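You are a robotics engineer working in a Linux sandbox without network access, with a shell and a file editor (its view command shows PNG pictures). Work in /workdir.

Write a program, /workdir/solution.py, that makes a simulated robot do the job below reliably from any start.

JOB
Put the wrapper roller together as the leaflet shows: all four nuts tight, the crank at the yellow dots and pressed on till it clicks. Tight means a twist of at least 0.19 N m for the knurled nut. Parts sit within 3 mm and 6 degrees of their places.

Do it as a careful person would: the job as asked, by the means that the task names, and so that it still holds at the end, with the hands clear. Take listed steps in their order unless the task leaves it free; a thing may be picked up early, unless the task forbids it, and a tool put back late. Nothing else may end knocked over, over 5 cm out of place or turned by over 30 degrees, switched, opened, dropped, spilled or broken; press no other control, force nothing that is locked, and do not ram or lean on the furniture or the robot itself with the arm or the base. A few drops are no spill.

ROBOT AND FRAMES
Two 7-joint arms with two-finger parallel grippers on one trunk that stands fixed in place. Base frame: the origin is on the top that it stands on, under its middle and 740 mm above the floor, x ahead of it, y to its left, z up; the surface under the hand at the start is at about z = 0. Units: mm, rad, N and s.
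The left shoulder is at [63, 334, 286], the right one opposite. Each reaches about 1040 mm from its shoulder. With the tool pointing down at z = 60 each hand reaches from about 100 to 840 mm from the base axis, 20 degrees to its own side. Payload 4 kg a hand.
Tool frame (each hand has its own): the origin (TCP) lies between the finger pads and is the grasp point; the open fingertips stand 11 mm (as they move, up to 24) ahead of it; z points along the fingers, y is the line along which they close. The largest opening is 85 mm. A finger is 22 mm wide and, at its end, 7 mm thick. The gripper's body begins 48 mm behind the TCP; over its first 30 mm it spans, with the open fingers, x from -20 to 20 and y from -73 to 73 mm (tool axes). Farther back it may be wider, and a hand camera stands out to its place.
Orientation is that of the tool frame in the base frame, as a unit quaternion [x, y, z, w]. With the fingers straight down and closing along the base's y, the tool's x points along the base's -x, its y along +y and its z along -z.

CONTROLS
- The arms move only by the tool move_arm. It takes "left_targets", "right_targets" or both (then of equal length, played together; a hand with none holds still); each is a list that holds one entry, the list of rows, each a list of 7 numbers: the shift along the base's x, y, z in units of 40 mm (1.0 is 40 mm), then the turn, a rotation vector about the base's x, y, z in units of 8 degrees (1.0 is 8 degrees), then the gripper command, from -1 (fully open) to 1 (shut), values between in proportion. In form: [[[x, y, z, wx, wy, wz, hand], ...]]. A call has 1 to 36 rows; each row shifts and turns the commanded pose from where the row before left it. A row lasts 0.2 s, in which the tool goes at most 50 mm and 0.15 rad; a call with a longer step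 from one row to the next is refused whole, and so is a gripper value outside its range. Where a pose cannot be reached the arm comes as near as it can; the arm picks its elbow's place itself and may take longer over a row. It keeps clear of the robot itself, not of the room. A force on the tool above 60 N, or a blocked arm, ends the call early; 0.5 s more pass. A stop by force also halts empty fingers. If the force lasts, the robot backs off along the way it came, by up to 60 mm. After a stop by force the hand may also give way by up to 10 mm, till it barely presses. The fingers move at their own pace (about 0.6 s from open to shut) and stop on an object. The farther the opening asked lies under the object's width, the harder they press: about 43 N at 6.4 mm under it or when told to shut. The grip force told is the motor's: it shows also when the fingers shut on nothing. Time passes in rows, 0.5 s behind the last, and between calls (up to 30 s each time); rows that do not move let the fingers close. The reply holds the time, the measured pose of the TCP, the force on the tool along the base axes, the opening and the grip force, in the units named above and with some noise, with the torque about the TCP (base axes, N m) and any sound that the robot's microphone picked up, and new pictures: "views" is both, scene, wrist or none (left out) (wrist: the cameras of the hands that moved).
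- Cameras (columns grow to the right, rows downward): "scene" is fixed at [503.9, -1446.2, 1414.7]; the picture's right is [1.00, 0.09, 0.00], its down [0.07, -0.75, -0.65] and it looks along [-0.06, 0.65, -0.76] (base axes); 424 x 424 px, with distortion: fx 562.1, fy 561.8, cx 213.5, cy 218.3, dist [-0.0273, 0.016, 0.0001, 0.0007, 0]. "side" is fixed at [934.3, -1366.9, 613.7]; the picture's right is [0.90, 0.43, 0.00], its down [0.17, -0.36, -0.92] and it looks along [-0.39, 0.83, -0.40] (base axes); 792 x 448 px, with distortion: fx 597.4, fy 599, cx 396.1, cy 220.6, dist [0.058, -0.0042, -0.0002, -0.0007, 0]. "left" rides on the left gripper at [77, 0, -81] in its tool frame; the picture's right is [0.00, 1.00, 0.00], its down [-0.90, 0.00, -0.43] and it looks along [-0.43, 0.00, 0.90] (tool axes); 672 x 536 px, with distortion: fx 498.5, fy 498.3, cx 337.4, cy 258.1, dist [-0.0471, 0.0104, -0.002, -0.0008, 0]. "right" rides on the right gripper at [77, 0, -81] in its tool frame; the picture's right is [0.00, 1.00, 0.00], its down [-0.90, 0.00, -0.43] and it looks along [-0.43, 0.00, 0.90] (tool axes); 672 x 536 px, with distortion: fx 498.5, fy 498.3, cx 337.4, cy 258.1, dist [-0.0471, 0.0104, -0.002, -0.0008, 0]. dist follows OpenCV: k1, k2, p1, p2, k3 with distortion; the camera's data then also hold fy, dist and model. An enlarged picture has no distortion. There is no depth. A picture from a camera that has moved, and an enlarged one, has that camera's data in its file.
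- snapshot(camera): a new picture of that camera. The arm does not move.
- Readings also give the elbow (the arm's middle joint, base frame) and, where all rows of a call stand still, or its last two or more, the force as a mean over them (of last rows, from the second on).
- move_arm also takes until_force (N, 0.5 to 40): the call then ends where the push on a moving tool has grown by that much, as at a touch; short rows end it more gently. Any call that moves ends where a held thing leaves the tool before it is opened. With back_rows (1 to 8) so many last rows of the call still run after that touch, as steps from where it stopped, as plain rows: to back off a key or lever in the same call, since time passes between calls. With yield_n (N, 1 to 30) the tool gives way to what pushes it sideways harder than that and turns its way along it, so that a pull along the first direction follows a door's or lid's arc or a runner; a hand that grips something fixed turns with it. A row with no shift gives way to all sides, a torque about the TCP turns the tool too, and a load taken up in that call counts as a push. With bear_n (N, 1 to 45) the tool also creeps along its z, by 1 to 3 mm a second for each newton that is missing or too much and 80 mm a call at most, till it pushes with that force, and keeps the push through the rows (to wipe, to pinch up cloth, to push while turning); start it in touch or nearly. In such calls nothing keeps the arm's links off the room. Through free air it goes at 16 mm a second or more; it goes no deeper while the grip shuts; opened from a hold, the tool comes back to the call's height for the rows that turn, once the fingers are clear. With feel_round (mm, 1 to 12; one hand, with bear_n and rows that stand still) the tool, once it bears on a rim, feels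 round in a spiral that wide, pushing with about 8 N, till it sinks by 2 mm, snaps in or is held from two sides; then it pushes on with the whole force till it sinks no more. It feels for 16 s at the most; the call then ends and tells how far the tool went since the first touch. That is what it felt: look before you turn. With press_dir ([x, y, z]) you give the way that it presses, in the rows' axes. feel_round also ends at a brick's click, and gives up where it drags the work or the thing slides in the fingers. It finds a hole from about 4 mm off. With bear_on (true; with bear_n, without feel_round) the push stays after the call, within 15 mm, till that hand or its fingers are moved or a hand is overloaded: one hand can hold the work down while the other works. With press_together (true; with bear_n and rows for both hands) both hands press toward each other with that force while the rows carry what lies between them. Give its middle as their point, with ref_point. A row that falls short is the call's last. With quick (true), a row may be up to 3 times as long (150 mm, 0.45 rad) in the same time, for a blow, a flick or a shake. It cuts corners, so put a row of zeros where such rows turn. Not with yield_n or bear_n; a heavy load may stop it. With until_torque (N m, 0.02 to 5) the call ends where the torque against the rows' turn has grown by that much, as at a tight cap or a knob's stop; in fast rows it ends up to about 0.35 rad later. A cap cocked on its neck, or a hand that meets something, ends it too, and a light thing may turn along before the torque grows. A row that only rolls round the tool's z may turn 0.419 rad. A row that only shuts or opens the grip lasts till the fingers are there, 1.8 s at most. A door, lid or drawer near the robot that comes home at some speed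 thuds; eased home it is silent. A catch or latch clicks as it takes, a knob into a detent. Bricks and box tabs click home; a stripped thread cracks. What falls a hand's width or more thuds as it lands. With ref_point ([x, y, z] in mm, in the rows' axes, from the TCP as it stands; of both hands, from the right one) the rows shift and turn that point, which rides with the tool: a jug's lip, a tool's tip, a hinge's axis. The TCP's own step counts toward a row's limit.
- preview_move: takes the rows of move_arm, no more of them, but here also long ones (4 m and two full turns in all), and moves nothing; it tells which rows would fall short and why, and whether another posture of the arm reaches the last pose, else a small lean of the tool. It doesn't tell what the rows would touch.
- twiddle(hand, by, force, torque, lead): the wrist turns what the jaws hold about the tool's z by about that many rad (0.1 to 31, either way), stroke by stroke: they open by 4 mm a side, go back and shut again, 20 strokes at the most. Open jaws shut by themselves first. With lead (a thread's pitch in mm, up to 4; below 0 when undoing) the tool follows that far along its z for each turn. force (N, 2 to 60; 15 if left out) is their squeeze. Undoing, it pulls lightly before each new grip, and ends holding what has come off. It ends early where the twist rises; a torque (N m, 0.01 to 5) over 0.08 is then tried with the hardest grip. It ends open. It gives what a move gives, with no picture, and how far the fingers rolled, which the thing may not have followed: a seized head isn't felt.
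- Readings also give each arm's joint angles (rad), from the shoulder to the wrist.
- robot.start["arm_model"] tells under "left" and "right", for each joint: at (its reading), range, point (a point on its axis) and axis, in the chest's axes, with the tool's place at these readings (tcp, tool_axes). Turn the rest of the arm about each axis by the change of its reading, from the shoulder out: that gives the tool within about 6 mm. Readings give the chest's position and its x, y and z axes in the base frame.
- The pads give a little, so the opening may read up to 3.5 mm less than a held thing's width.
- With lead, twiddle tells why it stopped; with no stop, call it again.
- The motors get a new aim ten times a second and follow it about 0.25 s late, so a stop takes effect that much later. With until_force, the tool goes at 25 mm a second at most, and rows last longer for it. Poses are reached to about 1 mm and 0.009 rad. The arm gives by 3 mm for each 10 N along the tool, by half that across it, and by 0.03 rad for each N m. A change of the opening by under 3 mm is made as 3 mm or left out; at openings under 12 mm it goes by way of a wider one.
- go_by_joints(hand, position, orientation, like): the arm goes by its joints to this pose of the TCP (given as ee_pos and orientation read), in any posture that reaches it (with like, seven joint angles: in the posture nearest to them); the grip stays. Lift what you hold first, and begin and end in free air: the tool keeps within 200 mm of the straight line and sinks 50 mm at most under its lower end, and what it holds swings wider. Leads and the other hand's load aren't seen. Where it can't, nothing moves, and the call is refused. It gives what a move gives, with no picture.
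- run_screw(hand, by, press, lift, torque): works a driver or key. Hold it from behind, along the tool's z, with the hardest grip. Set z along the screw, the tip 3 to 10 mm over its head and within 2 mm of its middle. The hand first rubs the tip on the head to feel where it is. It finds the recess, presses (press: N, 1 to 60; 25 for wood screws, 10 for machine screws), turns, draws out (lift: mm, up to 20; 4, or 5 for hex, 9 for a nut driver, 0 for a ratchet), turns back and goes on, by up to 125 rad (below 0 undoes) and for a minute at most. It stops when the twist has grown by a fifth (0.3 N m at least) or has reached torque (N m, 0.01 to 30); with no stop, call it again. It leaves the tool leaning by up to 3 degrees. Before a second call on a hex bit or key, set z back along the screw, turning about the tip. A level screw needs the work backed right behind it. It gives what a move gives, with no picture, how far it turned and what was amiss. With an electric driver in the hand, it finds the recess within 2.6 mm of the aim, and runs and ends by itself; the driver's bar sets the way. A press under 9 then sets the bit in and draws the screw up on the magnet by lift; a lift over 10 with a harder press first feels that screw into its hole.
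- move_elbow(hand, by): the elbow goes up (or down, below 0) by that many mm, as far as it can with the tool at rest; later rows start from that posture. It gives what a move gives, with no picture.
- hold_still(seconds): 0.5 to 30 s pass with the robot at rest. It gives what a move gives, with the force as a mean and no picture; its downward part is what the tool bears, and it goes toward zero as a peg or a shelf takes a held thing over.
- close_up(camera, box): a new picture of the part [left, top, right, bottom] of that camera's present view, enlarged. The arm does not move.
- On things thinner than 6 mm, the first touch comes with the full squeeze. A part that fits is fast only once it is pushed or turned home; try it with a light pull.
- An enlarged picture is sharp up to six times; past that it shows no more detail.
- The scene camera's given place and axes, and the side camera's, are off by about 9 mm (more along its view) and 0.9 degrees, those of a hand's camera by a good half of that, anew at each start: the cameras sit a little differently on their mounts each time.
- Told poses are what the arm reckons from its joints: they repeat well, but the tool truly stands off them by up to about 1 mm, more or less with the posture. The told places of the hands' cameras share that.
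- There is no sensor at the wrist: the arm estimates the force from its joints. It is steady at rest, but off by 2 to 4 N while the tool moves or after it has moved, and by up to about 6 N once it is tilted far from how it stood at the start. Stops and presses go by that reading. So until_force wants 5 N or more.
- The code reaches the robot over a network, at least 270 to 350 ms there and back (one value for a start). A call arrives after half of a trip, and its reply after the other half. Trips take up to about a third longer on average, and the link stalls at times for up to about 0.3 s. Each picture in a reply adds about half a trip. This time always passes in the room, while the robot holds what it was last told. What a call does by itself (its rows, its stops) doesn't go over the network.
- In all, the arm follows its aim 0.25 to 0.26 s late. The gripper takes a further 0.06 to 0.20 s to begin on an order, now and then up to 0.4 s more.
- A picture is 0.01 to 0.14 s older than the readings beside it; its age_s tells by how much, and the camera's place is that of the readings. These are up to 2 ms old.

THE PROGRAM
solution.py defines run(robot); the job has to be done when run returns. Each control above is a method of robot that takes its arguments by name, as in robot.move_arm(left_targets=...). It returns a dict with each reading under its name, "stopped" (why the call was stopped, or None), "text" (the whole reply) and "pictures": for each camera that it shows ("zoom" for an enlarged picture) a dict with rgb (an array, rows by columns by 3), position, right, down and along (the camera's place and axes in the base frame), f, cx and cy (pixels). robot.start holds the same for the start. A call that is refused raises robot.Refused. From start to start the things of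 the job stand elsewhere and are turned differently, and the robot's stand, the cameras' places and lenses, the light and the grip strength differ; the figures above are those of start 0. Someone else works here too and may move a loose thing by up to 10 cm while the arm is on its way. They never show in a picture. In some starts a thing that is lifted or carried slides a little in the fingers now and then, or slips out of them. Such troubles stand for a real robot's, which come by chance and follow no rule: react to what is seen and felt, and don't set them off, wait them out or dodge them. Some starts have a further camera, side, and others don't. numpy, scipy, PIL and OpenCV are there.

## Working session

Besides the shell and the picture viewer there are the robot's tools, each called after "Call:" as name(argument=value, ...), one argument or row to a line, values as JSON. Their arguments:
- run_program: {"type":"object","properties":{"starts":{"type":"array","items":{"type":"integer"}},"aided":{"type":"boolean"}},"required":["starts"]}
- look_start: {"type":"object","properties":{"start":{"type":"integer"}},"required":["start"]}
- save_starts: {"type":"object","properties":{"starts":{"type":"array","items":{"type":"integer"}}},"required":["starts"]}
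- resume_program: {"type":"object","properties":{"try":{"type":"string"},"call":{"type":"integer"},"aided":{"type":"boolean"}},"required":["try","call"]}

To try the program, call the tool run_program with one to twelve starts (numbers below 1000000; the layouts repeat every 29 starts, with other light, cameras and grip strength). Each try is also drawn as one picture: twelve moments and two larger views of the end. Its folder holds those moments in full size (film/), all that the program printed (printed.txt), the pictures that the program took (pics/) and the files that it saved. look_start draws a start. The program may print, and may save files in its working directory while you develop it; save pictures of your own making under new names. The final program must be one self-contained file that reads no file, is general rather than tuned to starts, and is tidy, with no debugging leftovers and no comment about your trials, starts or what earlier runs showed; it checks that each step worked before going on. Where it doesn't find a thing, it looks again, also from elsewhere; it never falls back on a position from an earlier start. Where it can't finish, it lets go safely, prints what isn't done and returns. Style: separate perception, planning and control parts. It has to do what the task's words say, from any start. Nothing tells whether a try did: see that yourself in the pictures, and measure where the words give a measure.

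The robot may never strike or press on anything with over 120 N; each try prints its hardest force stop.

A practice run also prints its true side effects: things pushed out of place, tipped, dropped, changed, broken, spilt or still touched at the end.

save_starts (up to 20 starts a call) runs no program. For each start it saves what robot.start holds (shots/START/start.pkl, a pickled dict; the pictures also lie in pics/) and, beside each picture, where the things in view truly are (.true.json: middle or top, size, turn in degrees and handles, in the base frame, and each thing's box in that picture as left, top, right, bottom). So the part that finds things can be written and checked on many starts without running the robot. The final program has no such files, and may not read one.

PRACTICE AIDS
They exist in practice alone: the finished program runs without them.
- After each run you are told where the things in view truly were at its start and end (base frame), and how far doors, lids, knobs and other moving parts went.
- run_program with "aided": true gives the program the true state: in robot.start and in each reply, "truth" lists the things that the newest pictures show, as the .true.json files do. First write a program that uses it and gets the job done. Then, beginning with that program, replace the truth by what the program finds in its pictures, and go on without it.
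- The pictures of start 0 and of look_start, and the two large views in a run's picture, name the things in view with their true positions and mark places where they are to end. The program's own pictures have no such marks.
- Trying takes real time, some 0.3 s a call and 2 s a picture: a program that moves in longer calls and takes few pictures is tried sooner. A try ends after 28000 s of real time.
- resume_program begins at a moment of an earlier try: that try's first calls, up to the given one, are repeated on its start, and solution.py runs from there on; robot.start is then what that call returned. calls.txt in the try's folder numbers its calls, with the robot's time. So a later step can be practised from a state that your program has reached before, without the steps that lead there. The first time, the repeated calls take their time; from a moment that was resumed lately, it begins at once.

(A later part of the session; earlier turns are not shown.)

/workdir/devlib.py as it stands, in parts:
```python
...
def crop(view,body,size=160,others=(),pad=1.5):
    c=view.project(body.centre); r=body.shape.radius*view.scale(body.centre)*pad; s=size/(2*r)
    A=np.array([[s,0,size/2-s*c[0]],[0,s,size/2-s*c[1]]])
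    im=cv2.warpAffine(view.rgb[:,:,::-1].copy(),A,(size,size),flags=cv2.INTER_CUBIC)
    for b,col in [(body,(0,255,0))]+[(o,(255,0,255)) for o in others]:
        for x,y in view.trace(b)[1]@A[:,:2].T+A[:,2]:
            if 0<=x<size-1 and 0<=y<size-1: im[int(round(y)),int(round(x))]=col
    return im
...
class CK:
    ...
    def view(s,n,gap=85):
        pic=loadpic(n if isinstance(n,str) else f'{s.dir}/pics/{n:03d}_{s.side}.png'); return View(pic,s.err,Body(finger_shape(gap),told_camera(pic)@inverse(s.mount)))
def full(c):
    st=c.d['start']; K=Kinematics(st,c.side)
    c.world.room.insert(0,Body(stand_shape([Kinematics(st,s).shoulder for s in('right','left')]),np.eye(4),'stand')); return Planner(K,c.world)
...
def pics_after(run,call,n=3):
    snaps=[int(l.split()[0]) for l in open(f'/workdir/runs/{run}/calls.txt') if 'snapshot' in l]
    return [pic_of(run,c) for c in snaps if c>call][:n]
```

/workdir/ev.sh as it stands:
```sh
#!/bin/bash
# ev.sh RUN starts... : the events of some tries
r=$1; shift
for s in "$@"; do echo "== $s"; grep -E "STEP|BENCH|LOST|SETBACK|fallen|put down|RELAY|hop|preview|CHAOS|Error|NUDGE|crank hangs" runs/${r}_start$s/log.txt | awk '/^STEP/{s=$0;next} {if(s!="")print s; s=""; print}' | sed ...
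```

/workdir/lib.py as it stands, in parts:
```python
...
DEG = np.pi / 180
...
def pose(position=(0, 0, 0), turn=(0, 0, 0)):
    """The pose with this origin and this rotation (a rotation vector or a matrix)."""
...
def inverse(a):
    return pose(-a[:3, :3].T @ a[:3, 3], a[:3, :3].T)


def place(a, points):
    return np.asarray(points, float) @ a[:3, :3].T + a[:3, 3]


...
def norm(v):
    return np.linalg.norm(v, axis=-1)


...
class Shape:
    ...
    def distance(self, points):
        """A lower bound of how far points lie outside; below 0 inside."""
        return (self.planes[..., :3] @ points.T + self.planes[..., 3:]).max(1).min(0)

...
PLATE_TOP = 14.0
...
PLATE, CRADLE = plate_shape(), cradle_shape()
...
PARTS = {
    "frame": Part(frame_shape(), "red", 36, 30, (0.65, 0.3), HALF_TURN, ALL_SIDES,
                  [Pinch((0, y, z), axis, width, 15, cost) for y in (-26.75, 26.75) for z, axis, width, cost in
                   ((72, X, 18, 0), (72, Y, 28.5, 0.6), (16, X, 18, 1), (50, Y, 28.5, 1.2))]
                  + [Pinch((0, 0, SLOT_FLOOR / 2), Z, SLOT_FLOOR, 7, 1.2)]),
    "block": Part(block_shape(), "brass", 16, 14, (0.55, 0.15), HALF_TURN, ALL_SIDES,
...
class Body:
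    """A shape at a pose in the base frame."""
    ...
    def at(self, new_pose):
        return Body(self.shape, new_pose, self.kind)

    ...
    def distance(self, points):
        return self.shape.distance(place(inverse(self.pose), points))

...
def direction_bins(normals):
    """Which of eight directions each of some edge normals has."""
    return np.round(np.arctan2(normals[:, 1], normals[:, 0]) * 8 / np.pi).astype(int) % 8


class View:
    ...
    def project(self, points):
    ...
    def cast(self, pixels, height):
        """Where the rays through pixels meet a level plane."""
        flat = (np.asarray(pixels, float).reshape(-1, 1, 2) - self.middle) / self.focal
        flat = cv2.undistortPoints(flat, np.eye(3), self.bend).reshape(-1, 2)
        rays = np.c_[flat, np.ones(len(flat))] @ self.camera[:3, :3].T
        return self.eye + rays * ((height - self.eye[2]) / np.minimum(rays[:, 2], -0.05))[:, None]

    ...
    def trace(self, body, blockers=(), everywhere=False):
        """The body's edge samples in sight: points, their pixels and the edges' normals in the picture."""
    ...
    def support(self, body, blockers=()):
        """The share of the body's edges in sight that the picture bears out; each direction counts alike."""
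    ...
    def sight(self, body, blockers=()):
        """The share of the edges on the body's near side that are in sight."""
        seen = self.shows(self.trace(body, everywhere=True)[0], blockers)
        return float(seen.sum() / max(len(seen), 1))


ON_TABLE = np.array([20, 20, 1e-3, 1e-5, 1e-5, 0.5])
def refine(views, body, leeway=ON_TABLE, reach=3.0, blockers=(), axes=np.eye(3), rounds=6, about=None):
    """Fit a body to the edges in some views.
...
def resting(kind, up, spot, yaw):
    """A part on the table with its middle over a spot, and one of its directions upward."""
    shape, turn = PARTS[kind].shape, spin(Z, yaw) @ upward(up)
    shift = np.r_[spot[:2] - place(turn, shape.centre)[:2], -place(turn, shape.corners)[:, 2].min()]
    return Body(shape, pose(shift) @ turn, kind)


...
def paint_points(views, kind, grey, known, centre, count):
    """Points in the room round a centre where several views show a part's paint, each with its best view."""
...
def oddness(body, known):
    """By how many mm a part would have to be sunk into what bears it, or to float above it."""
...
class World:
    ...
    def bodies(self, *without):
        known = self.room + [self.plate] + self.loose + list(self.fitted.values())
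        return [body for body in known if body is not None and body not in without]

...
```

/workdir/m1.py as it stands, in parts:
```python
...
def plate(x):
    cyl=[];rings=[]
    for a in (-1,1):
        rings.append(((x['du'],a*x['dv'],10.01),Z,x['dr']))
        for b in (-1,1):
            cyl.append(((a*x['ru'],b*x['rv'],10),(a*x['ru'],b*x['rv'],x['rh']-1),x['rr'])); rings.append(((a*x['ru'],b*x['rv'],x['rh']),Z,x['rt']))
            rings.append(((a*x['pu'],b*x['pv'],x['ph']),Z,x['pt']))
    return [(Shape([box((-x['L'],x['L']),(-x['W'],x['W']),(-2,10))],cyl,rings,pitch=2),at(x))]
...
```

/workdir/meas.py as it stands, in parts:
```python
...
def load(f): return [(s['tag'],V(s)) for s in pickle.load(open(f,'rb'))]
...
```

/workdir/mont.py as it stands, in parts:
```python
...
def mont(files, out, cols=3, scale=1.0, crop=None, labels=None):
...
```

```bash
cd /workdir; N=14 ./ev.sh 044 29; head -20 runs/044_start29/log.txt | cut -c1-150; ls runs/044_start29/pics | head -24 | tr '\n' ' '; cat devlib.py; cat mont.py
```

```text
== 29
STEP plain back nut call 509
 fallen ramp 0.92 [360.43 -51.09 30.24] [-0. 0. 1.]
 fallen nut 0.36 [ 351.14 -369.17 21.55] [-0.6 -0.64 0.48]
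 fallen nut 0.48 [ 295.05 -315.37 20.32] [-0.51 -0.61 0.61]
 fallen nut 0.32 [ 390.2 -314.47 89.37] [0.39 0.36 0.85]
 fallen nut 0.48 [ 373.35 -393.62 20.55] [-0.62 -0.49 0.61]
 fallen nut 0.42 [ 353.8 -200.8 126.76] [ 0.72 -0.63 0.28]
 fallen nut 0.39 [ 356.84 -371.05 17.56] [ 0.74 0.46 -0.49]
 fallen nut 0.39 [ 459.63 -358.48 24.67] [ 0.62 -0.75 0.23]
 fallen nut 0.41 [ 671.25 -173.25 54.31] [-0.63 0.72 0.3 ]
 fallen nut 0.33 [553.98 -55.22 56.33] [ 0.99 -0.01 0.12]
 fallen nut 0.42 [ 351.41 -228.14 124.12] [ 1. -0.01 0.08]
STEP dotted front nut call 759
 fallen nut 0.37 [ 406.93 -367.09 67.26] [-0.81 0.58 -0.01]
STEP plain back nut call 509
survey 693 ['nut']
survey 562 ['nut']
  doubtful ramp [297.95 -92.43  29.  ] True
survey 448 ['nut']
survey 327 ['nut']
survey 301 ['nut']
survey 261 ['nut']
survey 237 ['nut']
survey 172 ['nut']
survey 112 ['nut']
survey 95 ['nut']
survey 63 ['nut']
survey 54 ['nut']
survey 37 ['nut']
survey 30 ['nut']
survey 26 ['nut']
survey 23 ['nut']
survey 15 ['nut']
survey 11 ['nut']
1003_right.json 1003_right.png 1007_right.json 1007_right.png 1011_right.json 1011_right.png 1015_right.json 1015_right.png 1019_right.json 1019_right.png 1023_right.json 1023_right.png 1028_right.json 1028_right.png 1032_right.json 1032_right.png 1036_right.json 1036_right.png 1041_right.json 1041_right.png 1053_right.json 1053_right.png 1059_right.json 1059_right.png import json,cv2,pickle,numpy as np
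from lib import *
np.set_printoptions(precision=2,suppress=True,linewidth=170)
def loadpic(f):
    d=json.load(open(f[:-4]+'.json')); d['rgb']=cv2.imread(f)[:,:,::-1].copy(); return d
def draw(view,bodies,img=None,s=1,col=(0,255,0),blockers=()):
    if img is None: img=cv2.resize(view.rgb[:,:,::-1].copy(),None,fx=s,fy=s,interpolation=cv2.INTER_CUBIC)
    for b in bodies:
        _,px,_=view.trace(b,blockers)
        for x,y in (px+.5)*s-.5:
            img[int(round(y)),int(round(x))]=col
    return img
import glob
from mont import mont
def survey(r):
    d=pickle.load(open(glob.glob(f'runs/{r}/survey.pkl')[0],'rb'))
    vs=[View(s['pic'],d['err'],Body(finger_shape(85),s['tool'])) for s in d['shots']]
    return d,vs,Body(PLATE,d['plate'],'plate')
RUNS=['011_start10','012_start2','012_start25','012_start28','013_start0','013_start5','013_start13','013_start6','013_start20']
TRUTH=pickle.load(open('/workdir/truth.pkl','rb'))
NAME={'side frame':'frame','bridge bar':'bar','bearing block':'block','dough ramp':'ramp','knurled nut':'nut','crank':'crank','drive roller':'drive roller','pressure roller':'pressure roller'}
def truth_bodies(s):
    out=[]
    for t in TRUTH[s%29]:
        k=NAME[t['name']]
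        if k in('crank','drive roller','pressure roller'): continue
        out.append(Body(PARTS[k].shape,pose((*t['centre'][:2],0),(0,0,t['yaw']*DEG)),k))
    return out
def crop(view,body,size=160,others=(),pad=1.5):
    c=view.project(body.centre); r=body.shape.radius*view.scale(body.centre)*pad; s=size/(2*r)
    A=np.array([[s,0,size/2-s*c[0]],[0,s,size/2-s*c[1]]])
    im=cv2.warpAffine(view.rgb[:,:,::-1].copy(),A,(size,size),flags=cv2.INTER_CUBIC)
    for b,col in [(body,(0,255,0))]+[(o,(255,0,255)) for o in others]:
        for x,y in view.trace(b)[1]@A[:,:2].T+A[:,2]:
            if 0<=x<size-1 and 0<=y<size-1: im[int(round(y)),int(round(x))]=col
    return im
def truth_world(s):
    st=pickle.load(open(f'/workdir/shots/{s}/start.pkl','rb')); K=Kinematics(st,'right')
    stand=Body(stand_shape([K.shoulder,Kinematics(st,'left').shoulder]),np.eye(4),'stand')
    R={NAME[t['name']]:t for t in TRUTH[s]}; a,b=np.array(R['drive roller']['centre']),np.array(R['pressure roller']['centre'])
    c=place(spin(Z,45*DEG),(a+b)/2); u=round((c[0]-25)/50)*50+25; v=round((c[1]-167-30)/50)*50+30
    plate=Body(PLATE,spin(Z,-45*DEG)@pose((u,v,0)),'plate'); yaw=spin(Z,(R['drive roller']['yaw']-90)*DEG)
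    room=[stand,Body(CRADLE,pose((*((a+b)/2)[:2],0))@yaw,'cradle'),Body(LEAFLET,plate.pose@pose((0,255,0)),'leaflet'),Body(WALL,plate.pose@pose((0,255,0)),'wall')]
    loose=truth_bodies(s)+[Body(PARTS[k].shape,pose(R[k]['centre'])@yaw,k) for k in ('drive roller','pressure roller')]
    return K,World(room,plate,loose)
SH={'plate':PLATE,'cradle':CRADLE,'leaflet':LEAFLET,'wall':WALL,**{k:p.shape for k,p in PARTS.items()}}
class CK:
    def __init__(s,path,side='right'):
        s.d=d=pickle.load(open('/workdir/runs/'+path,'rb')); s.dir='/workdir/runs/'+path.split('/')[0]; s.side=side
        s.err=d['hands'][side]['err']; dec=lambda e:e and Body(SH[e[0]],e[1],e[0])
        s.world=World([dec(e) for e in d['room']],dec(d['plate']),[dec(e) for e in d['loose']],{k:dec(e) for k,e in d['fitted'].items()})
        s.mount=inverse(Arm(type('R',(),{'start':d['start']}),side).tool)@told_camera(d['start']['pictures'][side]); s.load=dec(d['hands'][side]['load']); s.grey=d['grey']
    def view(s,n,gap=85):
        pic=loadpic(n if isinstance(n,str) else f'{s.dir}/pics/{n:03d}_{s.side}.png'); return View(pic,s.err,Body(finger_shape(gap),told_camera(pic)@inverse(s.mount)))
def full(c):
    st=c.d['start']; K=Kinematics(st,c.side)
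    c.world.room.insert(0,Body(stand_shape([Kinematics(st,s).shoulder for s in('right','left')]),np.eye(4),'stand')); return Planner(K,c.world)
def pic_of(run,call,side='right'):
    snaps=[int(l.split()[0]) for l in open(f'/workdir/runs/{run}/calls.txt') if 'snapshot' in l]
    files=sorted((f for f in glob.glob(f'/workdir/runs/{run}/pics/*.png') if not f.split('/')[-1].startswith('000')),key=lambda f:int(f.split('/')[-1].split('_')[0]))
    return files[len(files)-len(snaps)+snaps.index(call)]
def pics_after(run,call,n=3):
    snaps=[int(l.split()[0]) for l in open(f'/workdir/runs/{run}/calls.txt') if 'snapshot' in l]
    return [pic_of(run,c) for c in snaps if c>call][:n]
import sys, cv2, numpy as np
def mont(files, out, cols=3, scale=1.0, crop=None, labels=None):
    ims=[]
    for i,f in enumerate(files):
        im=cv2.imread(f) if isinstance(f,str) else f
        if crop: im=im[crop[1]:crop[3],crop[0]:crop[2]]
        im=cv2.resize(im,None,fx=scale,fy=scale,interpolation=cv2.INTER_CUBIC if scale>1 else cv2.INTER_AREA)
        lab=labels[i] if labels else (f[-28:] if isinstance(f,str) else '')
        cv2.putText(im,lab,(3,14),0,0.45,(0,255,255),1)
        ims.append(im)
    h=max(i.shape[0] for i in ims); w=max(i.shape[1] for i in ims)
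    rows=(len(ims)+cols-1)//cols
    M=np.zeros((rows*h,cols*w,3),np.uint8)
    for i,im in enumerate(ims):
        M[i//cols*h:i//cols*h+im.shape[0], i%cols*w:i%cols*w+im.shape[1]]=im
    cv2.imwrite(out,M)
if __name__=='__main__':
    mont(sys.argv[4:],sys.argv[1],int(sys.argv[2]),float(sys.argv[3]))
```

```bash
cd /workdir && export OMP_NUM_THREADS=1 OPENBLAS_NUM_THREADS=1 && cat > t25.py <<'E'
from devlib import *
c=CK('041_start29/ck_e509.pkl'); P=full(c); w=c.world
nut=Body(PARTS['nut'].shape,pose((435,-308,PLATE_TOP)),'nut')
print(place(inverse(w.plate.pose),nut.centre))
files=sorted(glob.glob('runs/044_start29/pics/*_right.png'),key=lambda f:int(f.split('/')[-1].split('_')[0]))
ims=[];labs=[]
for f in files:
    n=int(f.split('/')[-1].split('_')[0])
    if n<509 or n>800: continue
    v=c.view(f); s=v.sight(nut,w.bodies())
    if s>0.25:
        print(n,round(s,2),round(v.support(nut,w.bodies()),2),place(inverse(w.plate.pose),v.eye))
        ims.append(crop(v,nut,200,pad=3)); labs.append(str(n))
mont(ims[:24],'v/a.png',6,1,labels=labs)
E
timeout 300 python3 t25.py
```

```text
[50.21 10.71 20.76]
569 0.29 0.52 [   9.84 -230.92  439.09]
619 0.9 0.37 [ 14.81 193.25 425.2 ]
656 0.45 0.44 [ 150.16 -206.89  243.58]
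660 1.0 0.36 [ 21.19 253.96 243.38]
665 0.83 0.69 [  71.91 -244.41  243.38]
669 0.86 0.67 [  46.66 -244.65  230.28]
673 0.86 0.45 [  96.52 -244.67  229.68]
677 1.0 0.27 [-29.91 198.07 278.29]
681 1.0 0.31 [ 60.97 188.96 278.18]
686 1.0 0.23 [106.63 232.93 242.48]
690 1.0 0.33 [-147.03  206.6   242.97]
694 0.45 0.44 [ 150.49 -206.36  242.44]
698 0.86 0.74 [  45.69 -244.68  229.55]
702 0.86 0.68 [  96.18 -244.93  229.55]
706 1.0 0.28 [-30.77 198.67 277.58]
710 1.0 0.3 [ 60.34 188.45 278.09]
735 0.55 0.75 [  44.95 -256.24  352.41]
752 0.93 0.39 [ 58.7  175.11 351.31]
760 0.41 0.23 [203.98 168.11 352.21]
765 1.0 0.26 [ 30.35 215.12 351.91]
769 1.0 0.33 [-94.54 242.53 352.22]
781 0.73 0.39 [-114.27  111.41  352.21]
785 0.3 0.36 [-246.45   10.13  351.52]
```

View /workdir/v/a.png

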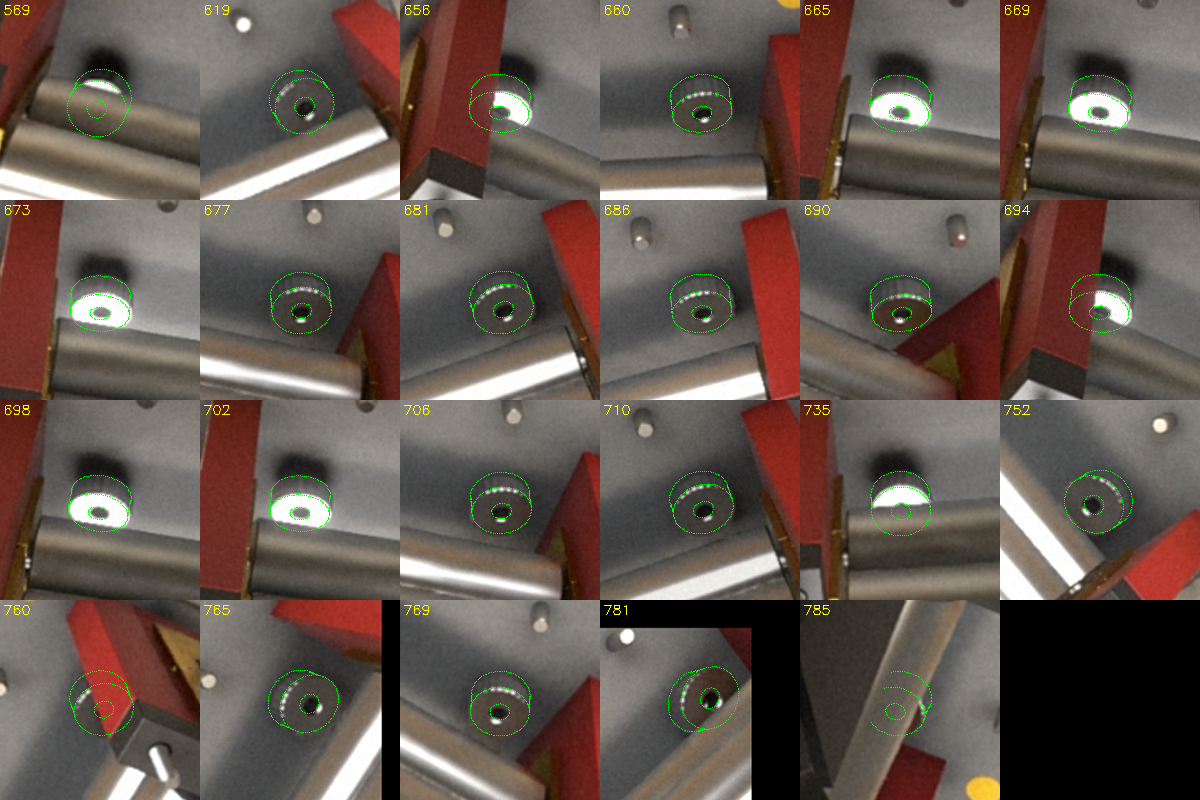

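```bash
cd /workdir && sed -n 1,327p src/c_perception.py | grep -v '^\s*$' | sed -n '18,215p'; grep -n '"nut"' -A6 src/b_models.py | head -40; cat t21.py t24.py
```

```text
        """The lines that bound the body as seen from above."""
        return ConvexHull(self.corners[:, :2]).equations
    def at(self, new_pose):
        return Body(self.shape, new_pose, self.kind)
    def hides(self, eye, points, margin=-0.15):
        back, rays = inverse(self.pose), unit(points - eye)
        hidden = norm(np.cross(rays, self.centre - eye)) < self.shape.radius + 2 * abs(margin)
        if hidden.any():
            hidden[hidden] = self.shape.hides(place(back, eye), place(back, points[hidden]), margin)
        return hidden
    def distance(self, points):
        return self.shape.distance(place(inverse(self.pose), points))
    def gap_to(self, other, most=30.0):
        """The distance to another body, as far as it is under the most that matters."""
        small, large = sorted((self, other), key=lambda body: body.shape.radius)
        if norm(small.centre - large.centre) > small.shape.radius + large.shape.radius + most:
            return most
        relative = inverse(large.pose) @ small.pose
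        if (large.shape.distance(place(relative, small.shape.middles)) - small.shape.radii).min() > most:
            return most
        return min(most, large.shape.distance(place(relative, small.shape.skin)).min())
    def overlaps(self, other):
        return self.gap_to(other, 0.0) < -2.5
def told_camera(picture):
    u, _, vt = np.linalg.svd(np.array([picture["right"], picture["down"], picture["along"]], float).T)
    return pose(picture["position"], u @ vt)
def direction_bins(normals):
    """Which of eight directions each of some edge normals has."""
    return np.round(np.arctan2(normals[:, 1], normals[:, 0]) * 8 / np.pi).astype(int) % 8
class View:
    """A picture, where it was taken from, and the hand that stood before the lens."""
    def __init__(self, picture, mount_error, hand):
        self.picture = picture
        self.rgb = np.asarray(picture["rgb"])
        self.size = np.array(self.rgb.shape[1::-1])
        self.told = told_camera(picture)
        self.mount_error = mount_error
        self.hand = hand
        self.traced = (None,)
        self.focal = np.array([picture["f"], picture.get("fy") or picture["f"]])
        self.middle = np.array([picture["cx"], picture["cy"]])
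        self.bend = np.zeros(5) if picture.get("dist") is None else np.asarray(picture["dist"], float)
    @property
    def camera(self):
        return self.told @ self.mount_error
    @property
    def eye(self):
        return self.camera[:3, 3]
    def scale(self, point):
        """Pixels for each mm at a point."""
        return self.focal[0] / max((point - self.eye) @ self.camera[:3, 2], 20)
    def project(self, points):
        local = place(inverse(self.camera), points)
        x, y = np.clip(local[..., :2] / np.maximum(local[..., 2:], 1), -1.5, 1.5).T
        k1, k2, p1, p2, k3 = self.bend
        r = x * x + y * y
        gain = 1 + r * (k1 + r * (k2 + r * k3))
        bent = [x * gain + 2 * p1 * x * y + p2 * (r + 2 * x * x), y * gain + p1 * (r + 2 * y * y) + 2 * p2 * x * y]
        return np.array(bent).T * self.focal + self.middle
    def cast(self, pixels, height):
        """Where the rays through pixels meet a level plane."""
        flat = (np.asarray(pixels, float).reshape(-1, 1, 2) - self.middle) / self.focal
        flat = cv2.undistortPoints(flat, np.eye(3), self.bend).reshape(-1, 2)
        rays = np.c_[flat, np.ones(len(flat))] @ self.camera[:3, :3].T
        return self.eye + rays * ((height - self.eye[2]) / np.minimum(rays[:, 2], -0.05))[:, None]
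    def contains(self, pixels, border=3):
        return ((pixels >= border) & (pixels < self.size - border)).all(-1)
    def shows(self, points, blockers=()):
        """Which points lie in the picture with nothing known before them."""
        seen = self.contains(self.project(points))
        for body, margin in [(self.hand, 0.8)] + [(body, -0.15) for body in blockers]:
            if body and seen.any():
                seen[seen] = ~body.hides(self.eye, points[seen], margin)
        return seen
    def silhouette(self, body):
        mask = np.zeros(self.rgb.shape[:2], np.uint8)
        for piece in body.shape.pieces:
            points = place(body.pose, piece)
            if ((points - self.eye) @ self.camera[:3, 2]).min() > 10:
                cv2.fillConvexPoly(mask, cv2.convexHull(np.round(self.project(points)).astype(np.int32)), 1)
        return mask > 0
    def smooth(self):
        return cv2.GaussianBlur(self.rgb.astype(np.float32), (0, 0), 0.8)
    def slopes(self):
        return [cv2.Sobel(self.smooth, cv2.CV_32F, dx, 1 - dx, scale=1 / 8) for dx in (1, 0)]
    def grain(self):
        """The slope that the picture's noise alone gives."""
        return max(0.5, float(np.median(norm(self.slopes[0][::3, ::3]))))
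    def edge_maps(self):
        """For each of eight directions, how clearly an edge with that normal passes each pixel."""
        gx, gy = self.slopes
        ways = [(np.float32(np.cos(a)), np.float32(np.sin(a))) for a in np.arange(8) * np.pi / 8]
        return [np.clip(((norm(gx * c + gy * s) - 1.5 * norm(gy * c - gx * s)) / self.grain - 1) / 5, 0, 1)
                for c, s in ways]
    def trace(self, body, blockers=(), everywhere=False):
        """The body's edge samples in sight: points, their pixels and the edges' normals in the picture."""
        points, directions = body.shape.edges(place(inverse(body.pose), self.eye))
        points, directions = place(body.pose, points), directions @ body.pose[:3, :3].T
        seen = norm(np.cross(directions, unit(points - self.eye))) > 0.2
        if not everywhere:
            seen &= self.shows(points, blockers)
        points, directions = points[seen], directions[seen]
        pixels = self.project(points)
        along = unit(self.project(points + 0.1 * directions) - pixels)
        return points, pixels, along[:, ::-1] * (-1, 1)
    def nearest_edges(self, pixels, normals, reach):
        """For each sample, the offset along its normal to the likeliest edge, and a weight from 0 to 1."""
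        steps = np.arange(-np.ceil(reach) - 1, np.ceil(reach) + 2)
        along = normals[:, ::-1] * (1, -1)
        line = pixels[:, None] + steps[:, None] * normals[:, None]
        gx, gy = [sum(cv2.remap(slope, (line + k * along[:, None]).astype(np.float32), None, cv2.INTER_LINEAR)
                      for k in (-1.5, 0, 1.5)) / 3 for slope in self.slopes]
        nx, ny = normals.T[..., None, None]
        strength = norm(gx * nx + gy * ny)
        aligned = np.maximum(strength - 1.5 * norm(gy * nx - gx * ny), 0)
        before, here, after = strength[:, :-2], strength[:, 1:-1], strength[:, 2:]
        peaks = aligned[:, 1:-1] * ((here >= before) & (here >= after))
        best = (np.sqrt(peaks) * np.exp(-0.5 * (steps[1:-1] / (0.6 * reach + 0.5)) ** 2)).argmax(1)
        a, b, c, peak = (table[np.arange(len(best)), best] for table in (before, here, after, peaks))
        offsets = steps[1:-1][best] + np.clip(0.5 * (a - c) / np.minimum(a - 2 * b + c, -1e-6), -1, 1)
        return offsets, np.clip((peak / self.grain - 1) / 5, 0, 1)
    def pulls(self, body, reach, blockers=()):
        """How the picture pulls on each edge sample: points, pixels per mm of shift, offsets, weights."""
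        points, pixels, normals = self.trace(body, blockers)
        if not len(points):
            return points, points, np.zeros(0), np.zeros(0)
        offsets, weights = self.nearest_edges(pixels, normals, reach)
        gains = np.array([((self.project(points + 0.01 * axis) - pixels) * normals).sum(1) / 0.01 for axis in (X, Y, Z)])
        return points, gains.T, offsets, weights
    def support(self, body, blockers=()):
        """The share of the body's edges in sight that the picture bears out; each direction counts alike."""
        _, pixels, normals = self.trace(body, blockers)
        if not len(pixels):
            return 0.0
        slack = max(1.3, 0.45 * self.scale(body.centre))
        offsets, weights = self.nearest_edges(pixels, normals, slack + 1)
        alike = (np.abs(normals @ normals.T) > 0.92).mean(1)
        return float(np.average(weights * (np.abs(offsets) < slack), weights=1 / (alike + 0.08)))
    def wide_maps(self):
        return np.array([cv2.GaussianBlur(cv2.dilate(m, np.ones((9, 9))), (0, 0), 3) for m in self.edge_maps])
    def evidence(self, body, like):
        """Roughly how well a body lies on the picture's edges, judged by those that show of one nearly like it."""
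        if self.traced[0] is not like:
            points, _, normals = self.trace(like)
            self.traced = like, place(inverse(like.pose), points), direction_bins(normals)
        _, points, bins = self.traced
        columns, rows = np.clip(np.round(self.project(place(body.pose, points))).astype(int), 0, self.size - 1).T
        return float(self.wide_maps[bins, rows, columns].sum())
    def sight(self, body, blockers=()):
        """The share of the edges on the body's near side that are in sight."""
        seen = self.shows(self.trace(body, everywhere=True)[0], blockers)
        return float(seen.sum() / max(len(seen), 1))
ON_TABLE = np.array([20, 20, 1e-3, 1e-5, 1e-5, 0.5])
def refine(views, body, leeway=ON_TABLE, reach=3.0, blockers=(), axes=np.eye(3), rounds=6, about=None):
    """Fit a body to the edges in some views.
    leeway tells how far it may plausibly shift along and turn about the given axes; reach (mm) how far
    the edges are sought at first.
    """
    about, total = body.centre if about is None else about, np.zeros(6)
    to_base = np.kron(np.eye(2), axes)
    for share in np.linspace(0, 1, rounds):
        matrix = np.diag(8.0 / leeway ** 2)
        vector = -matrix @ total
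        for view in views:
            pixels = max(reach * view.scale(about), 2.0) ** (1 - share) * 2.0 ** share
            points, gains, offsets, weights = view.pulls(body, pixels, blockers)
            rows = np.c_[gains, np.cross(points - about, gains)] @ to_base
            weights = weights / (1 + (offsets / (0.4 * pixels)) ** 2)
            matrix += rows.T @ (rows * weights[:, None])
            vector += rows.T @ (offsets * weights)
        step = np.linalg.solve(matrix, vector)
        total += step
        body = body.at(nudged(body.pose, to_base @ step, about))
    return body
def find_dots(view):
    """Pixels of the flat yellow spots that are as large and as round as the plate's dots."""
    r, g, b = view.smooth.transpose(2, 0, 1) + 1
    mask = ((g - b) / r > 0.25) & (g / r > 0.62) & (g / r < 1.05) & (g > 70)
    count, labels, stats, _ = cv2.connectedComponentsWithStats(mask.astype(np.uint8))
    dots = []
    for index in np.flatnonzero((stats[:, 4] > 60) & (stats[:, 4] < 6000)):
        pixels = np.argwhere(labels == index)[:, ::-1]
        spread = 2 * np.sqrt(np.linalg.eigvalsh(np.cov(view.cast(pixels, PLATE_TOP)[:, :2].T)))
        if 6.8 < spread[0] and spread[1] < min(10.5, 1.2 * spread[0]):
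            dots.append(pixels.mean(0))
    return dots
def find_plate(view, blockers=()):
    """The plate, from its two dots and its edges, or None."""
    spots = [view.cast(dot, PLATE_TOP)[0] for dot in find_dots(view)]
    found = []
    for first, second in itertools.permutations(spots, 2):
        if abs(norm(second - first) - norm(DOTS[1] - DOTS[0])) < 9:
            turn = spin(Z, np.arctan2(*(second - first)[1::-1]) - np.pi / 2)
159:    "nut": Part(nut_shape(), "hole", 4.5, 7, (0.64, 0.02), [spin(Z, a * DEG) for a in range(0, 360, 30)],
160-                [[Z], RIM, [-Z]],
161-                [Pinch((0, 0, 9), axis, 25, 7) for axis in RIM[:6]] + [Pinch((0, 0, 9), Y, 25, 2, 0.5)], Z, 9 * Z),
162-    "ramp": Part(ramp_shape(), "wood", 44, 50, (0.72, 0.6), NO_TURN, [[Z], [X, -X], [Y, -Y, -RAMP_SLOPE]],
163-                 [Pinch((x, 0, RAMP_LOW), Y, 40, 7, abs(x) / 50) for x in (0, -20, 20)]
164-                 + [Pinch((x, y, z), axis, width, 0, 1.5 + abs(x) / 100) for x in (0, -25, 25, -45, 45) for y, z, axis, width in
165-                    ((0, 18, Y, 40), (16, 27.5, Z, 55), (0, RAMP_HIGH / 2, Z, RAMP_HIGH))]),
--
204:    steps += [Step(f"{end} {side} nut", "nut", pose((x, y, bar_top)), ROD_TOP - bar_top - THREAD_LENGTH,
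205-                   release=pose(THREAD_LENGTH * Z))
206-              for end, x in ends.items() for side, y in (("front", -ROD_Y), ("back", ROD_Y))]
207-    steps += [Step(f"{side} ramp", "ramp", pose((0, y, PLATE_TOP)) @ spin(Z, turn), 7,
208-                   release=pose((0, 0, 8), 10 * DEG * X))
209-              for side, y, turn in (("front", -PEG_Y, 0), ("back", PEG_Y, np.pi))]
210-    hub = pose((SHAFT_END - HUB_DEPTH, 0, PLATE_TOP + SLOT_FLOOR + BLOCK_AXIS))
from devlib import *
import lib,sys,time
out=[]; lib.log=lambda *w: out.append(w)
cases=pickle.load(open('fallen_cases.pkl','rb')); k,n=int(sys.argv[1]),int(sys.argv[2])
for R,e,kind,old,P in sorted(cases,key=lambda c:c[3])[k::n]:
    c=CK(f'{R}/ck_e{e}.pkl'); full(c); vs=[c.view(f) for f in P]; t0=time.time()
    spot=np.mean([v.cast(v.middle,35)[0] for v in vs],0)*(1,1,0)
    find_fallen(vs,kind,c.grey,c.world.bodies(),spot,[]); w=out[-1]
    print(R,e,kind,old,w[2],w[3],w[4],round(time.time()-t0),flush=True)
from devlib import *
import lib,time
lib.log=print
R='041_start36'
for e,n in ((550,3),(653,None)):
    c=CK(f'{R}/ck_e{e}.pkl'); full(c)
    snaps=[int(l.split()[0]) for l in open(f'runs/{R}/calls.txt') if 'snapshot' in l and int(l.split()[0])>e]
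    sel=snaps[:3] if n else snaps[3:6]
    vs=[c.view(pic_of(R,k)) for k in sel]; spot=np.array([457,-507,0.]); t0=time.time()
    print(sel,[p for p,v in paint_points(vs,'nut',c.grey,c.world.bodies(),spot,4)])
    find_fallen(vs,'nut',c.grey,c.world.bodies(),spot,[]); print(time.time()-t0)
```

```bash
cd /workdir && export OMP_NUM_THREADS=1 OPENBLAS_NUM_THREADS=1 && grep -n "^PLATE\|^SLAB\|^RIM\|^PEG\|^ROD\|^FRAME\|ROLLER" src/b_models.py | head -20; grep -n "def nut_shape" -A12 src/b_models.py; grep -n "class Part" -A42 src/b_models.py; python3 - <<'E'
import pickle,collections
c=pickle.load(open('fallen_cases.pkl','rb')); print(len(c),collections.Counter(x[2] for x in c))
E
```

```text
9:PLATE_TOP = 14.0
10:FRAME_X, ROD_Y, ROD_TOP = 85.0, 30.0, 130.0
11:PEG_X, PEG_Y, PEG_TOP = 40.0, 55.0, 26.0
13:FRAME_HEIGHT, SLOT_FLOOR = 88.5, 22.0
85:PLATE, CRADLE = plate_shape(), cradle_shape()
86:SLAB = Shape(PLATE.pieces[:1], pitch=10)
145:RIM = [spin(Z, angle * DEG)[:3, 0] for angle in range(0, 360, 30)]
49:def nut_shape():
50-    """A knurled disc on a collar."""
51-    return Shape(cylinders=[((0, 0, 4), (0, 0, NUT_HEIGHT - 0.3), 12.5), ((0, 0, 0), (0, 0, 4), 7)],
52-                 rings=[((0, 0, z), Z, r) for z, r in ((NUT_HEIGHT, 12.5), (NUT_HEIGHT, 4.15), (4, 12.8), (0, 7), (0, 4.15))],
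53-                 pitch=0.8)
54-
55-
56-def ramp_shape():
57-    return Shape([prism((-66, 66), [(-20, 0), (20, 0), (20, RAMP_HIGH), (-20, RAMP_LOW)])], pitch=2)
58-
59-
60-def roller_shape(end):
61-    """A roller about its axis; its gear is at -x."""
104:class Part:
105-    """A kind of part.
106-
107-    It is sought by patches of its paint, of about this size and up to spread mm from its mark (or else its
108-    middle), and is taken as found with these shares of its edges and of its paint. It can be fitted after
109-    each of its turns. Its tiers are the directions that may be upward as it lies: first as it is laid out,
110-    then by how often it has to be gripped anew to get there. A round part has a spindle.
111-    """
112-    shape: Shape
113-    paint: str
114-    patch: float
115-    spread: float
116-    proof: tuple
117-    turns: list
118-    tiers: list
119-    pinches: list
120-    spindle: np.ndarray = None
121-    mark: np.ndarray = None
122-
123-    def __post_init__(self):
124-        self.mark = self.shape.centre if self.mark is None else self.mark
125-        self.rests = [up for tier in self.tiers for up in tier]
126-        self.tolerance = min(0.12 * self.shape.radius, 6)
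127-        self.hull = ConvexHull(self.shape.corners - self.shape.skin.mean(0)).equations
128-
129-    def topples_to(self, top):
130-        """The direction that comes to the top when the part is let go on the table with another one there."""
131-        return -self.hull[np.argmax(self.hull[:, :3] @ top / self.hull[:, 3]), :3]
132-
133-    def tier(self, up):
134-        """The tier of the rest that comes nearest to having a direction upward."""
135-        return int(np.argmax([max(np.dot(tier, up)) for tier in self.tiers]))
136-
137-
138-def roller_part(end, paint):
139-    return Part(roller_shape(end), paint, 12, 16, (0.5, 0), NO_TURN, [[Z]],
140-                [Pinch((x, 0, 0), Y, 32, 9, abs(x) / 50) for x in (0, -20, 20)], X, -104.5 * X)
141-
142-
143-NO_TURN, HALF_TURN = [np.eye(4)], [np.eye(4), spin(Z, np.pi)]
144-ALL_SIDES = [[Z], [X, Y, -Y, -X], [-Z]]
145-RIM = [spin(Z, angle * DEG)[:3, 0] for angle in range(0, 360, 30)]
146-RAMP_SLOPE = unit([0, RAMP_LOW - RAMP_HIGH, 40])
113 Counter({'bar': 48, 'nut': 23, 'block': 21, 'ramp': 12, 'frame': 5, 'crank': 3, 'drive roller': 1})
```

```bash
cd /workdir && export OMP_NUM_THREADS=1 OPENBLAS_NUM_THREADS=1 && cat > t26.py <<'E'
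from devlib import *
import lib,sys,time
def floor_at(point,known):
    return PLATE_TOP*any(b.shape is PLATE and b.distance(np.array([[*point[:2],PLATE_TOP/2]]))[0]<0 for b in known)
def nut_at_rest(views,point,known,maps):
    side=np.arange(-9,9.1,1.2); shifts=np.array([(x,y,0) for x in side for y in side]); found=[]
    near=[b for b in known]
    for up,yaw in [(Z,0),(-Z,0)]+[(X,y*DEG) for y in range(0,360,15)]:
        body=resting('nut',up,point,yaw); body=body.at(pose(floor_at(point,known)*Z)@body.pose)
        tot=np.zeros(len(shifts)); cnt=0; full=0
        for v,m in zip(views,maps):
            _,px,nr=v.trace(body,near)
            if not len(px): continue
            k=slice(None,None,2); px,nr=px[k],nr[k]
            mv=v.project(body.centre+shifts)-v.project(body.centre)
            c,r=np.clip(np.round(px[:,None]+mv).astype(int),0,v.size-1).transpose(2,0,1)
            tot+=m[direction_bins(nr)[:,None],r,c].sum(0); cnt+=len(px)
        if cnt: found.append((-tot.max()/max(cnt,150),len(found),body.at(pose(shifts[tot.argmax()])@body.pose)))
    out=[]
    for s,_,b in sorted(found)[:3]:
        b=refine(views,b,ON_TABLE,2,known,rounds=6)
        sights=np.array([v.sight(b,known) for v in views]); sup=np.array([v.support(b,known) for v in views])
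        out.append((float(sights@sup/max(sights.sum(),.5*len(views))),-s,b,sup,sights))
    return max(out,key=lambda o:o[0]) if out else None
def go(c,vs,spot):
    known=c.world.bodies(); t0=time.time()
    maps=[]
    for v in vs:
        m=np.array([cv2.dilate(m,np.ones((3,3))) for m in v.edge_maps]); maps.append(m-0.6*m.mean(0))
    res=[]
    for p,v in paint_points(vs,'nut',c.grey,known,spot,20):
        if p[2]<floor_at(p,known)+30:
            o=nut_at_rest(vs,p,known,maps)
            if o and oddness(o[2],known)<2.5: res.append(o)
    res.sort(key=lambda o:-o[0]); keep=[]
    for o in res:
        if all(norm(o[2].centre-k[2].centre)>12 for k in keep): keep.append(o)
    return ' | '.join(f'{o[0]:.2f} {o[1]:.2f} {np.round(o[2].centre).astype(int)} {o[2].pose[2,2]:.0f}' for o in keep[:3])+f' {time.time()-t0:.0f}s'
if __name__=='__main__':
  if sys.argv[1]=='x':
    c=CK('041_start29/ck_e509.pkl'); full(c)
    for ns in ((669,673,677,681),(698,702,706,710),(656,660,665),(686,690,694)):
        print(ns,go(c,[c.view(f'runs/044_start29/pics/{n}_right.png') for n in ns],c.world.plate.centre),flush=True)
    c=CK('041_start36/ck_e550.pkl'); full(c); print(go(c,[c.view(f) for f in pics_after('041_start36',550)],np.array([457,-507,0.])))
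  else:
    cases=pickle.load(open('fallen_cases.pkl','rb')); k,n=int(sys.argv[1]),int(sys.argv[2])
    for R,e,kind,old,P in sorted(cases,key=lambda c:(c[2]!='nut',c[3]))[k:50:n]:
        c=CK(f'{R}/ck_e{e}.pkl'); full(c); vs=[c.view(f) for f in P]
        spot=np.mean([v.cast(v.middle,35)[0] for v in vs],0)*(1,1,0)
        print(R,e,kind,old,go(c,vs,spot),flush=True)
E
timeout 280 python3 t26.py x > o0 2>&1 & timeout 560 python3 t26.py 0 2 > o1 2>&1; wait; cat o0 o1
```

```text
(669, 673, 677, 681) 0.17 0.16 [ 373 -389   13] 0 | 0.16 0.17 [ 335 -351   12] 0 | 0.16 0.13 [ 295 -313   12] 0 7s
(698, 702, 706, 710) 0.17 0.17 [ 374 -389   12] 0 | 0.16 0.15 [ 363 -379   12] 0 | 0.16 0.15 [ 388 -404   12] 0 7s
(656, 660, 665) 0.33 0.34 [ 431 -313   21] -1 | 0.13 0.17 [ 341 -355   12] 0 | 0.13 0.19 [ 351 -365   12] 0 6s
(686, 690, 694) 0.20 0.16 [ 491 -234   13] 0 2s
0.56 0.48 [ 458 -508   12] -0 | 0.14 0.27 [ 518 -641   12] -0 4s
030_start1003 486 nut 0.38 0.64 0.50 [ 467 -421   12] -0 5s
032_start2008 422 nut 0.71 0.52 0.44 [ 457 -567   12] 0 | 0.30 0.53 [ 473 -511   12] -0 | 0.28 0.40 [ 412 -470    7] -1 7s
032_start2005 300 nut 0.79 0.82 0.62 [ 467 -643    7] 1 | 0.26 0.42 [ 439 -725   13] -0 | 0.24 0.42 [ 492 -672   12] -0 6s
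030_start1002 628 nut 0.81 0.70 0.68 [ 385 -206   21] -1 | 0.09 0.22 [ 303 -201   27] -0 4s
030_start5 1079 nut 0.81 0.17 0.34 [ 262 -190   27] 0 | 0.07 0.07 [ 314 -191   21] 1 3s
030_start5 611 nut 0.82 0.28 0.43 [ 369 -346   26] 0 1s
030_start5 549 nut 0.83 0.34 0.35 [ 367 -348   26] -0 2s
030_start5 719 nut 0.83 0.15 0.36 [ 268 -190   27] 0 | 0.08 0.04 [ 315 -191   21] 1 3s
030_start5 979 nut 0.83 0.28 0.40 [ 368 -348   26] -0 1s
030_start5 885 nut 0.84 0.25 0.38 [ 368 -346   26] 0 1s
032_start2002 205 nut 0.84 0.79 0.73 [ 403 -581    7] 1 | 0.18 0.27 [ 493 -666   12] 0 6s
032_start2007 265 nut 0.96 0.87 0.72 [ 399 -629    7] 1 | 0.18 0.32 [ 506 -485   12] -0 | 0.16 0.32 [ 539 -495   12] -0 7s
032_start28 739 crank 0.1 0.40 0.53 [ 629 -270   12] -0 | 0.38 0.54 [ 643 -277   13] -0 4s
037_start2010 409 bar 0.19 0.36 0.47 [ 375 -602    7] 1 | 0.31 0.44 [ 427 -631    7] 1 6s
030_start1001 466 bar 0.28 0.38 0.46 [ 401 -568    7] 1 | 0.34 0.46 [ 447 -606    7] 1 | 0.26 0.40 [ 442 -444   27] 0 4s
037_start2010 219 bar 0.28 0.32 0.45 [ 381 -598    7] 1 | 0.29 0.45 [ 424 -640    7] 1 | 0.17 0.36 [ 410 -750   12] 0 6s
033_start19 388 bar 0.31 0.32 0.46 [ 400 -263   27] -0 | 0.28 0.42 [ 412 -270   26] 0 | 0.17 0.41 [ 389 -252   26] 0 4s
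030_start11 64 frame 0.48 0.30 0.37 [ 448 -359   26] -0 | 0.29 0.40 [ 437 -369   26] -0 | 0.23 0.46 [ 278 -357   12] -0 7s
032_start0 685 crank 0.6 0.39 0.47 [ 645 -368   13] 0 | 0.32 0.48 [ 630 -362   12] 0 | 0.29 0.42 [ 638 -353   13] 0 5s
032_start11 291 block 0.64 0.18 0.32 [ 359 -245   21] -1 | 0.16 0.33 [ 327 -192   13] -0 | 0.14 0.32 [ 278 -249   27] 0 6s
030_start1002 341 block 0.67 0.41 0.44 [258  57  12] 0 5s
030_start1004 216 drive roller 0.68  3s
033_start27 297 block 0.69 0.15 0.25 [ 561 -598   12] 0 6s
030_start0 98 frame 0.72 0.27 0.30 [ 402 -309   27] -0 | 0.21 0.34 [ 348 -334   27] 0 3s
033_start19 188 block 0.72 0.42 0.53 [ 462 -348   26] -0 | 0.19 0.27 [ 410 -390   21] -1 | 0.13 0.17 [ 326 -300   27] 0 5s
```

```bash
cd /workdir && export OMP_NUM_THREADS=1 OPENBLAS_NUM_THREADS=1 && grep -n "def plate_shape" -A10 src/b_models.py; cat > t27.py <<'E'
from t26 import *
c=CK('041_start29/ck_e509.pkl'); full(c); known=c.world.bodies(); pl=c.world.plate.pose
for ns in ((669,673,677,681),(698,702,706,710),(656,660,665),(686,690,694))[int(sys.argv[1])::2]:
    vs=[c.view(f'runs/044_start29/pics/{n}_right.png') for n in ns]; t0=time.time()
    maps=[]
    for v in vs:
        m=np.array([cv2.dilate(m,np.ones((3,3))) for m in v.edge_maps]); maps.append(m-0.6*m.mean(0))
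    res=[]
    for x in np.arange(-108,109,18):
        for y in np.arange(-72,73,18):
            p=place(pl,(x,y,PLATE_TOP+8))
            if min(b.distance(p[None])[0] for b in known)<3: continue
            o=nut_at_rest(vs,p,known,maps)
            if o and oddness(o[2],known)<2.5: res.append(o)
    res.sort(key=lambda o:-o[0])
    print(ns,round(time.time()-t0))
    for o in res[:5]: print(f'  {o[0]:.2f} {o[1]:.2f}',place(inverse(pl),o[2].centre),round(o[2].pose[2,2]),o[3],o[4])
E
timeout 400 python3 t27.py 0 > o0 2>&1 & timeout 400 python3 t27.py 1 > o1 2>&1; wait; cat o0 o1
```

```text
22:def plate_shape():
23-    rods = [(x, y) for x in (-FRAME_X, FRAME_X) for y in (-ROD_Y, ROD_Y)]
24-    pegs = [(x, y) for x in (-PEG_X, PEG_X) for y in (-PEG_Y, PEG_Y)]
25-    return Shape([box((-102.6, 102.6), (-79.6, 79.6), (2, PLATE_TOP))],
26-                 [((*p, PLATE_TOP), (*p, ROD_TOP - 1), 2.9) for p in rods]
27-                 + [((*p, PLATE_TOP), (*p, PEG_TOP - 1), 4.1) for p in pegs],
28-                 [(dot, Z, 8.0) for dot in DOTS] + [((*p, PEG_TOP), Z, 3.0) for p in pegs]
29-                 + [((*p, ROD_TOP), Z, 1.95) for p in rods], pitch=2.5)
30-
31-
32-def frame_shape():
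(669, 673, 677, 681) 63
  0.55 0.49 [49.69  9.33 20.76] 1 [0.81 0.73 0.36 0.36] [0.88 0.88 1.   1.  ]
  0.55 0.51 [49.85  9.07 20.76] 1 [0.66 0.64 0.41 0.5 ] [0.89 0.89 1.   1.  ]
  0.28 0.35 [48.42 17.68 26.41] 0 [0.51 0.5  0.19 0.1 ] [0.58 0.6  0.97 0.99]
  0.25 0.20 [ 67.84 -33.22  26.41] 0 [0.08 0.42 0.   0.  ] [0.97 1.   0.   0.03]
  0.24 0.16 [-41.24 -73.52  26.41] 0 [0.25 0.23 0.   0.  ] [1. 1. 0. 0.]
(656, 660, 665) 47
  0.64 0.54 [49.68  9.84 20.76] 1 [0.78 0.41 0.84] [0.48 1.   0.84]
  0.64 0.53 [49.66  9.87 20.76] 1 [0.78 0.41 0.84] [0.48 1.   0.84]
  0.36 0.42 [49.26 17.82 26.41] 0 [0.31 0.28 0.54] [0.24 0.97 0.52]
  0.26 0.19 [53.98 23.75 26.41] 0 [0.59 0.19 0.31] [0.13 0.97 0.39]
  0.25 0.21 [50.85  0.22 20.76] 1 [0.23 0.23 0.29] [0.66 1.   1.  ]
(698, 702, 706, 710) 63
  0.57 0.51 [49.72  9.54 20.76] 1 [0.82 0.82 0.37 0.33] [0.88 0.88 1.   1.  ]
  0.55 0.52 [49.84  9.29 20.76] 1 [0.68 0.74 0.43 0.4 ] [0.88 0.88 1.   1.  ]
  0.29 0.38 [48.11 17.98 26.41] 0 [0.5  0.54 0.2  0.11] [0.58 0.59 0.97 0.99]
  0.26 0.23 [86.45 60.91 26.41] 0 [0.   0.   0.29 0.22] [0. 0. 1. 1.]
  0.24 0.26 [ 89.71 -68.02  26.41] 0 [0.26 0.23 0.   0.  ] [1. 1. 0. 0.]
(686, 690, 694) 48
  0.55 0.51 [51.06  8.74 20.76] 1 [0.58 0.64 0.3 ] [1.   1.   0.47]
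  0.55 0.51 [51.04  8.73 20.76] 1 [0.58 0.64 0.3 ] [1.   1.   0.47]
  0.28 0.22 [-65.97   0.67  26.41] 0 [0.07 1.   0.05] [0.89 0.49 0.77]
  0.27 0.24 [97.04 66.46 26.41] 0 [0.4  0.04 0.38] [1.   0.97 0.86]
  0.27 0.23 [ 66.25 -37.    26.41] 0 [0.01 0.   0.4 ] [0.01 0.   1.  ]
```

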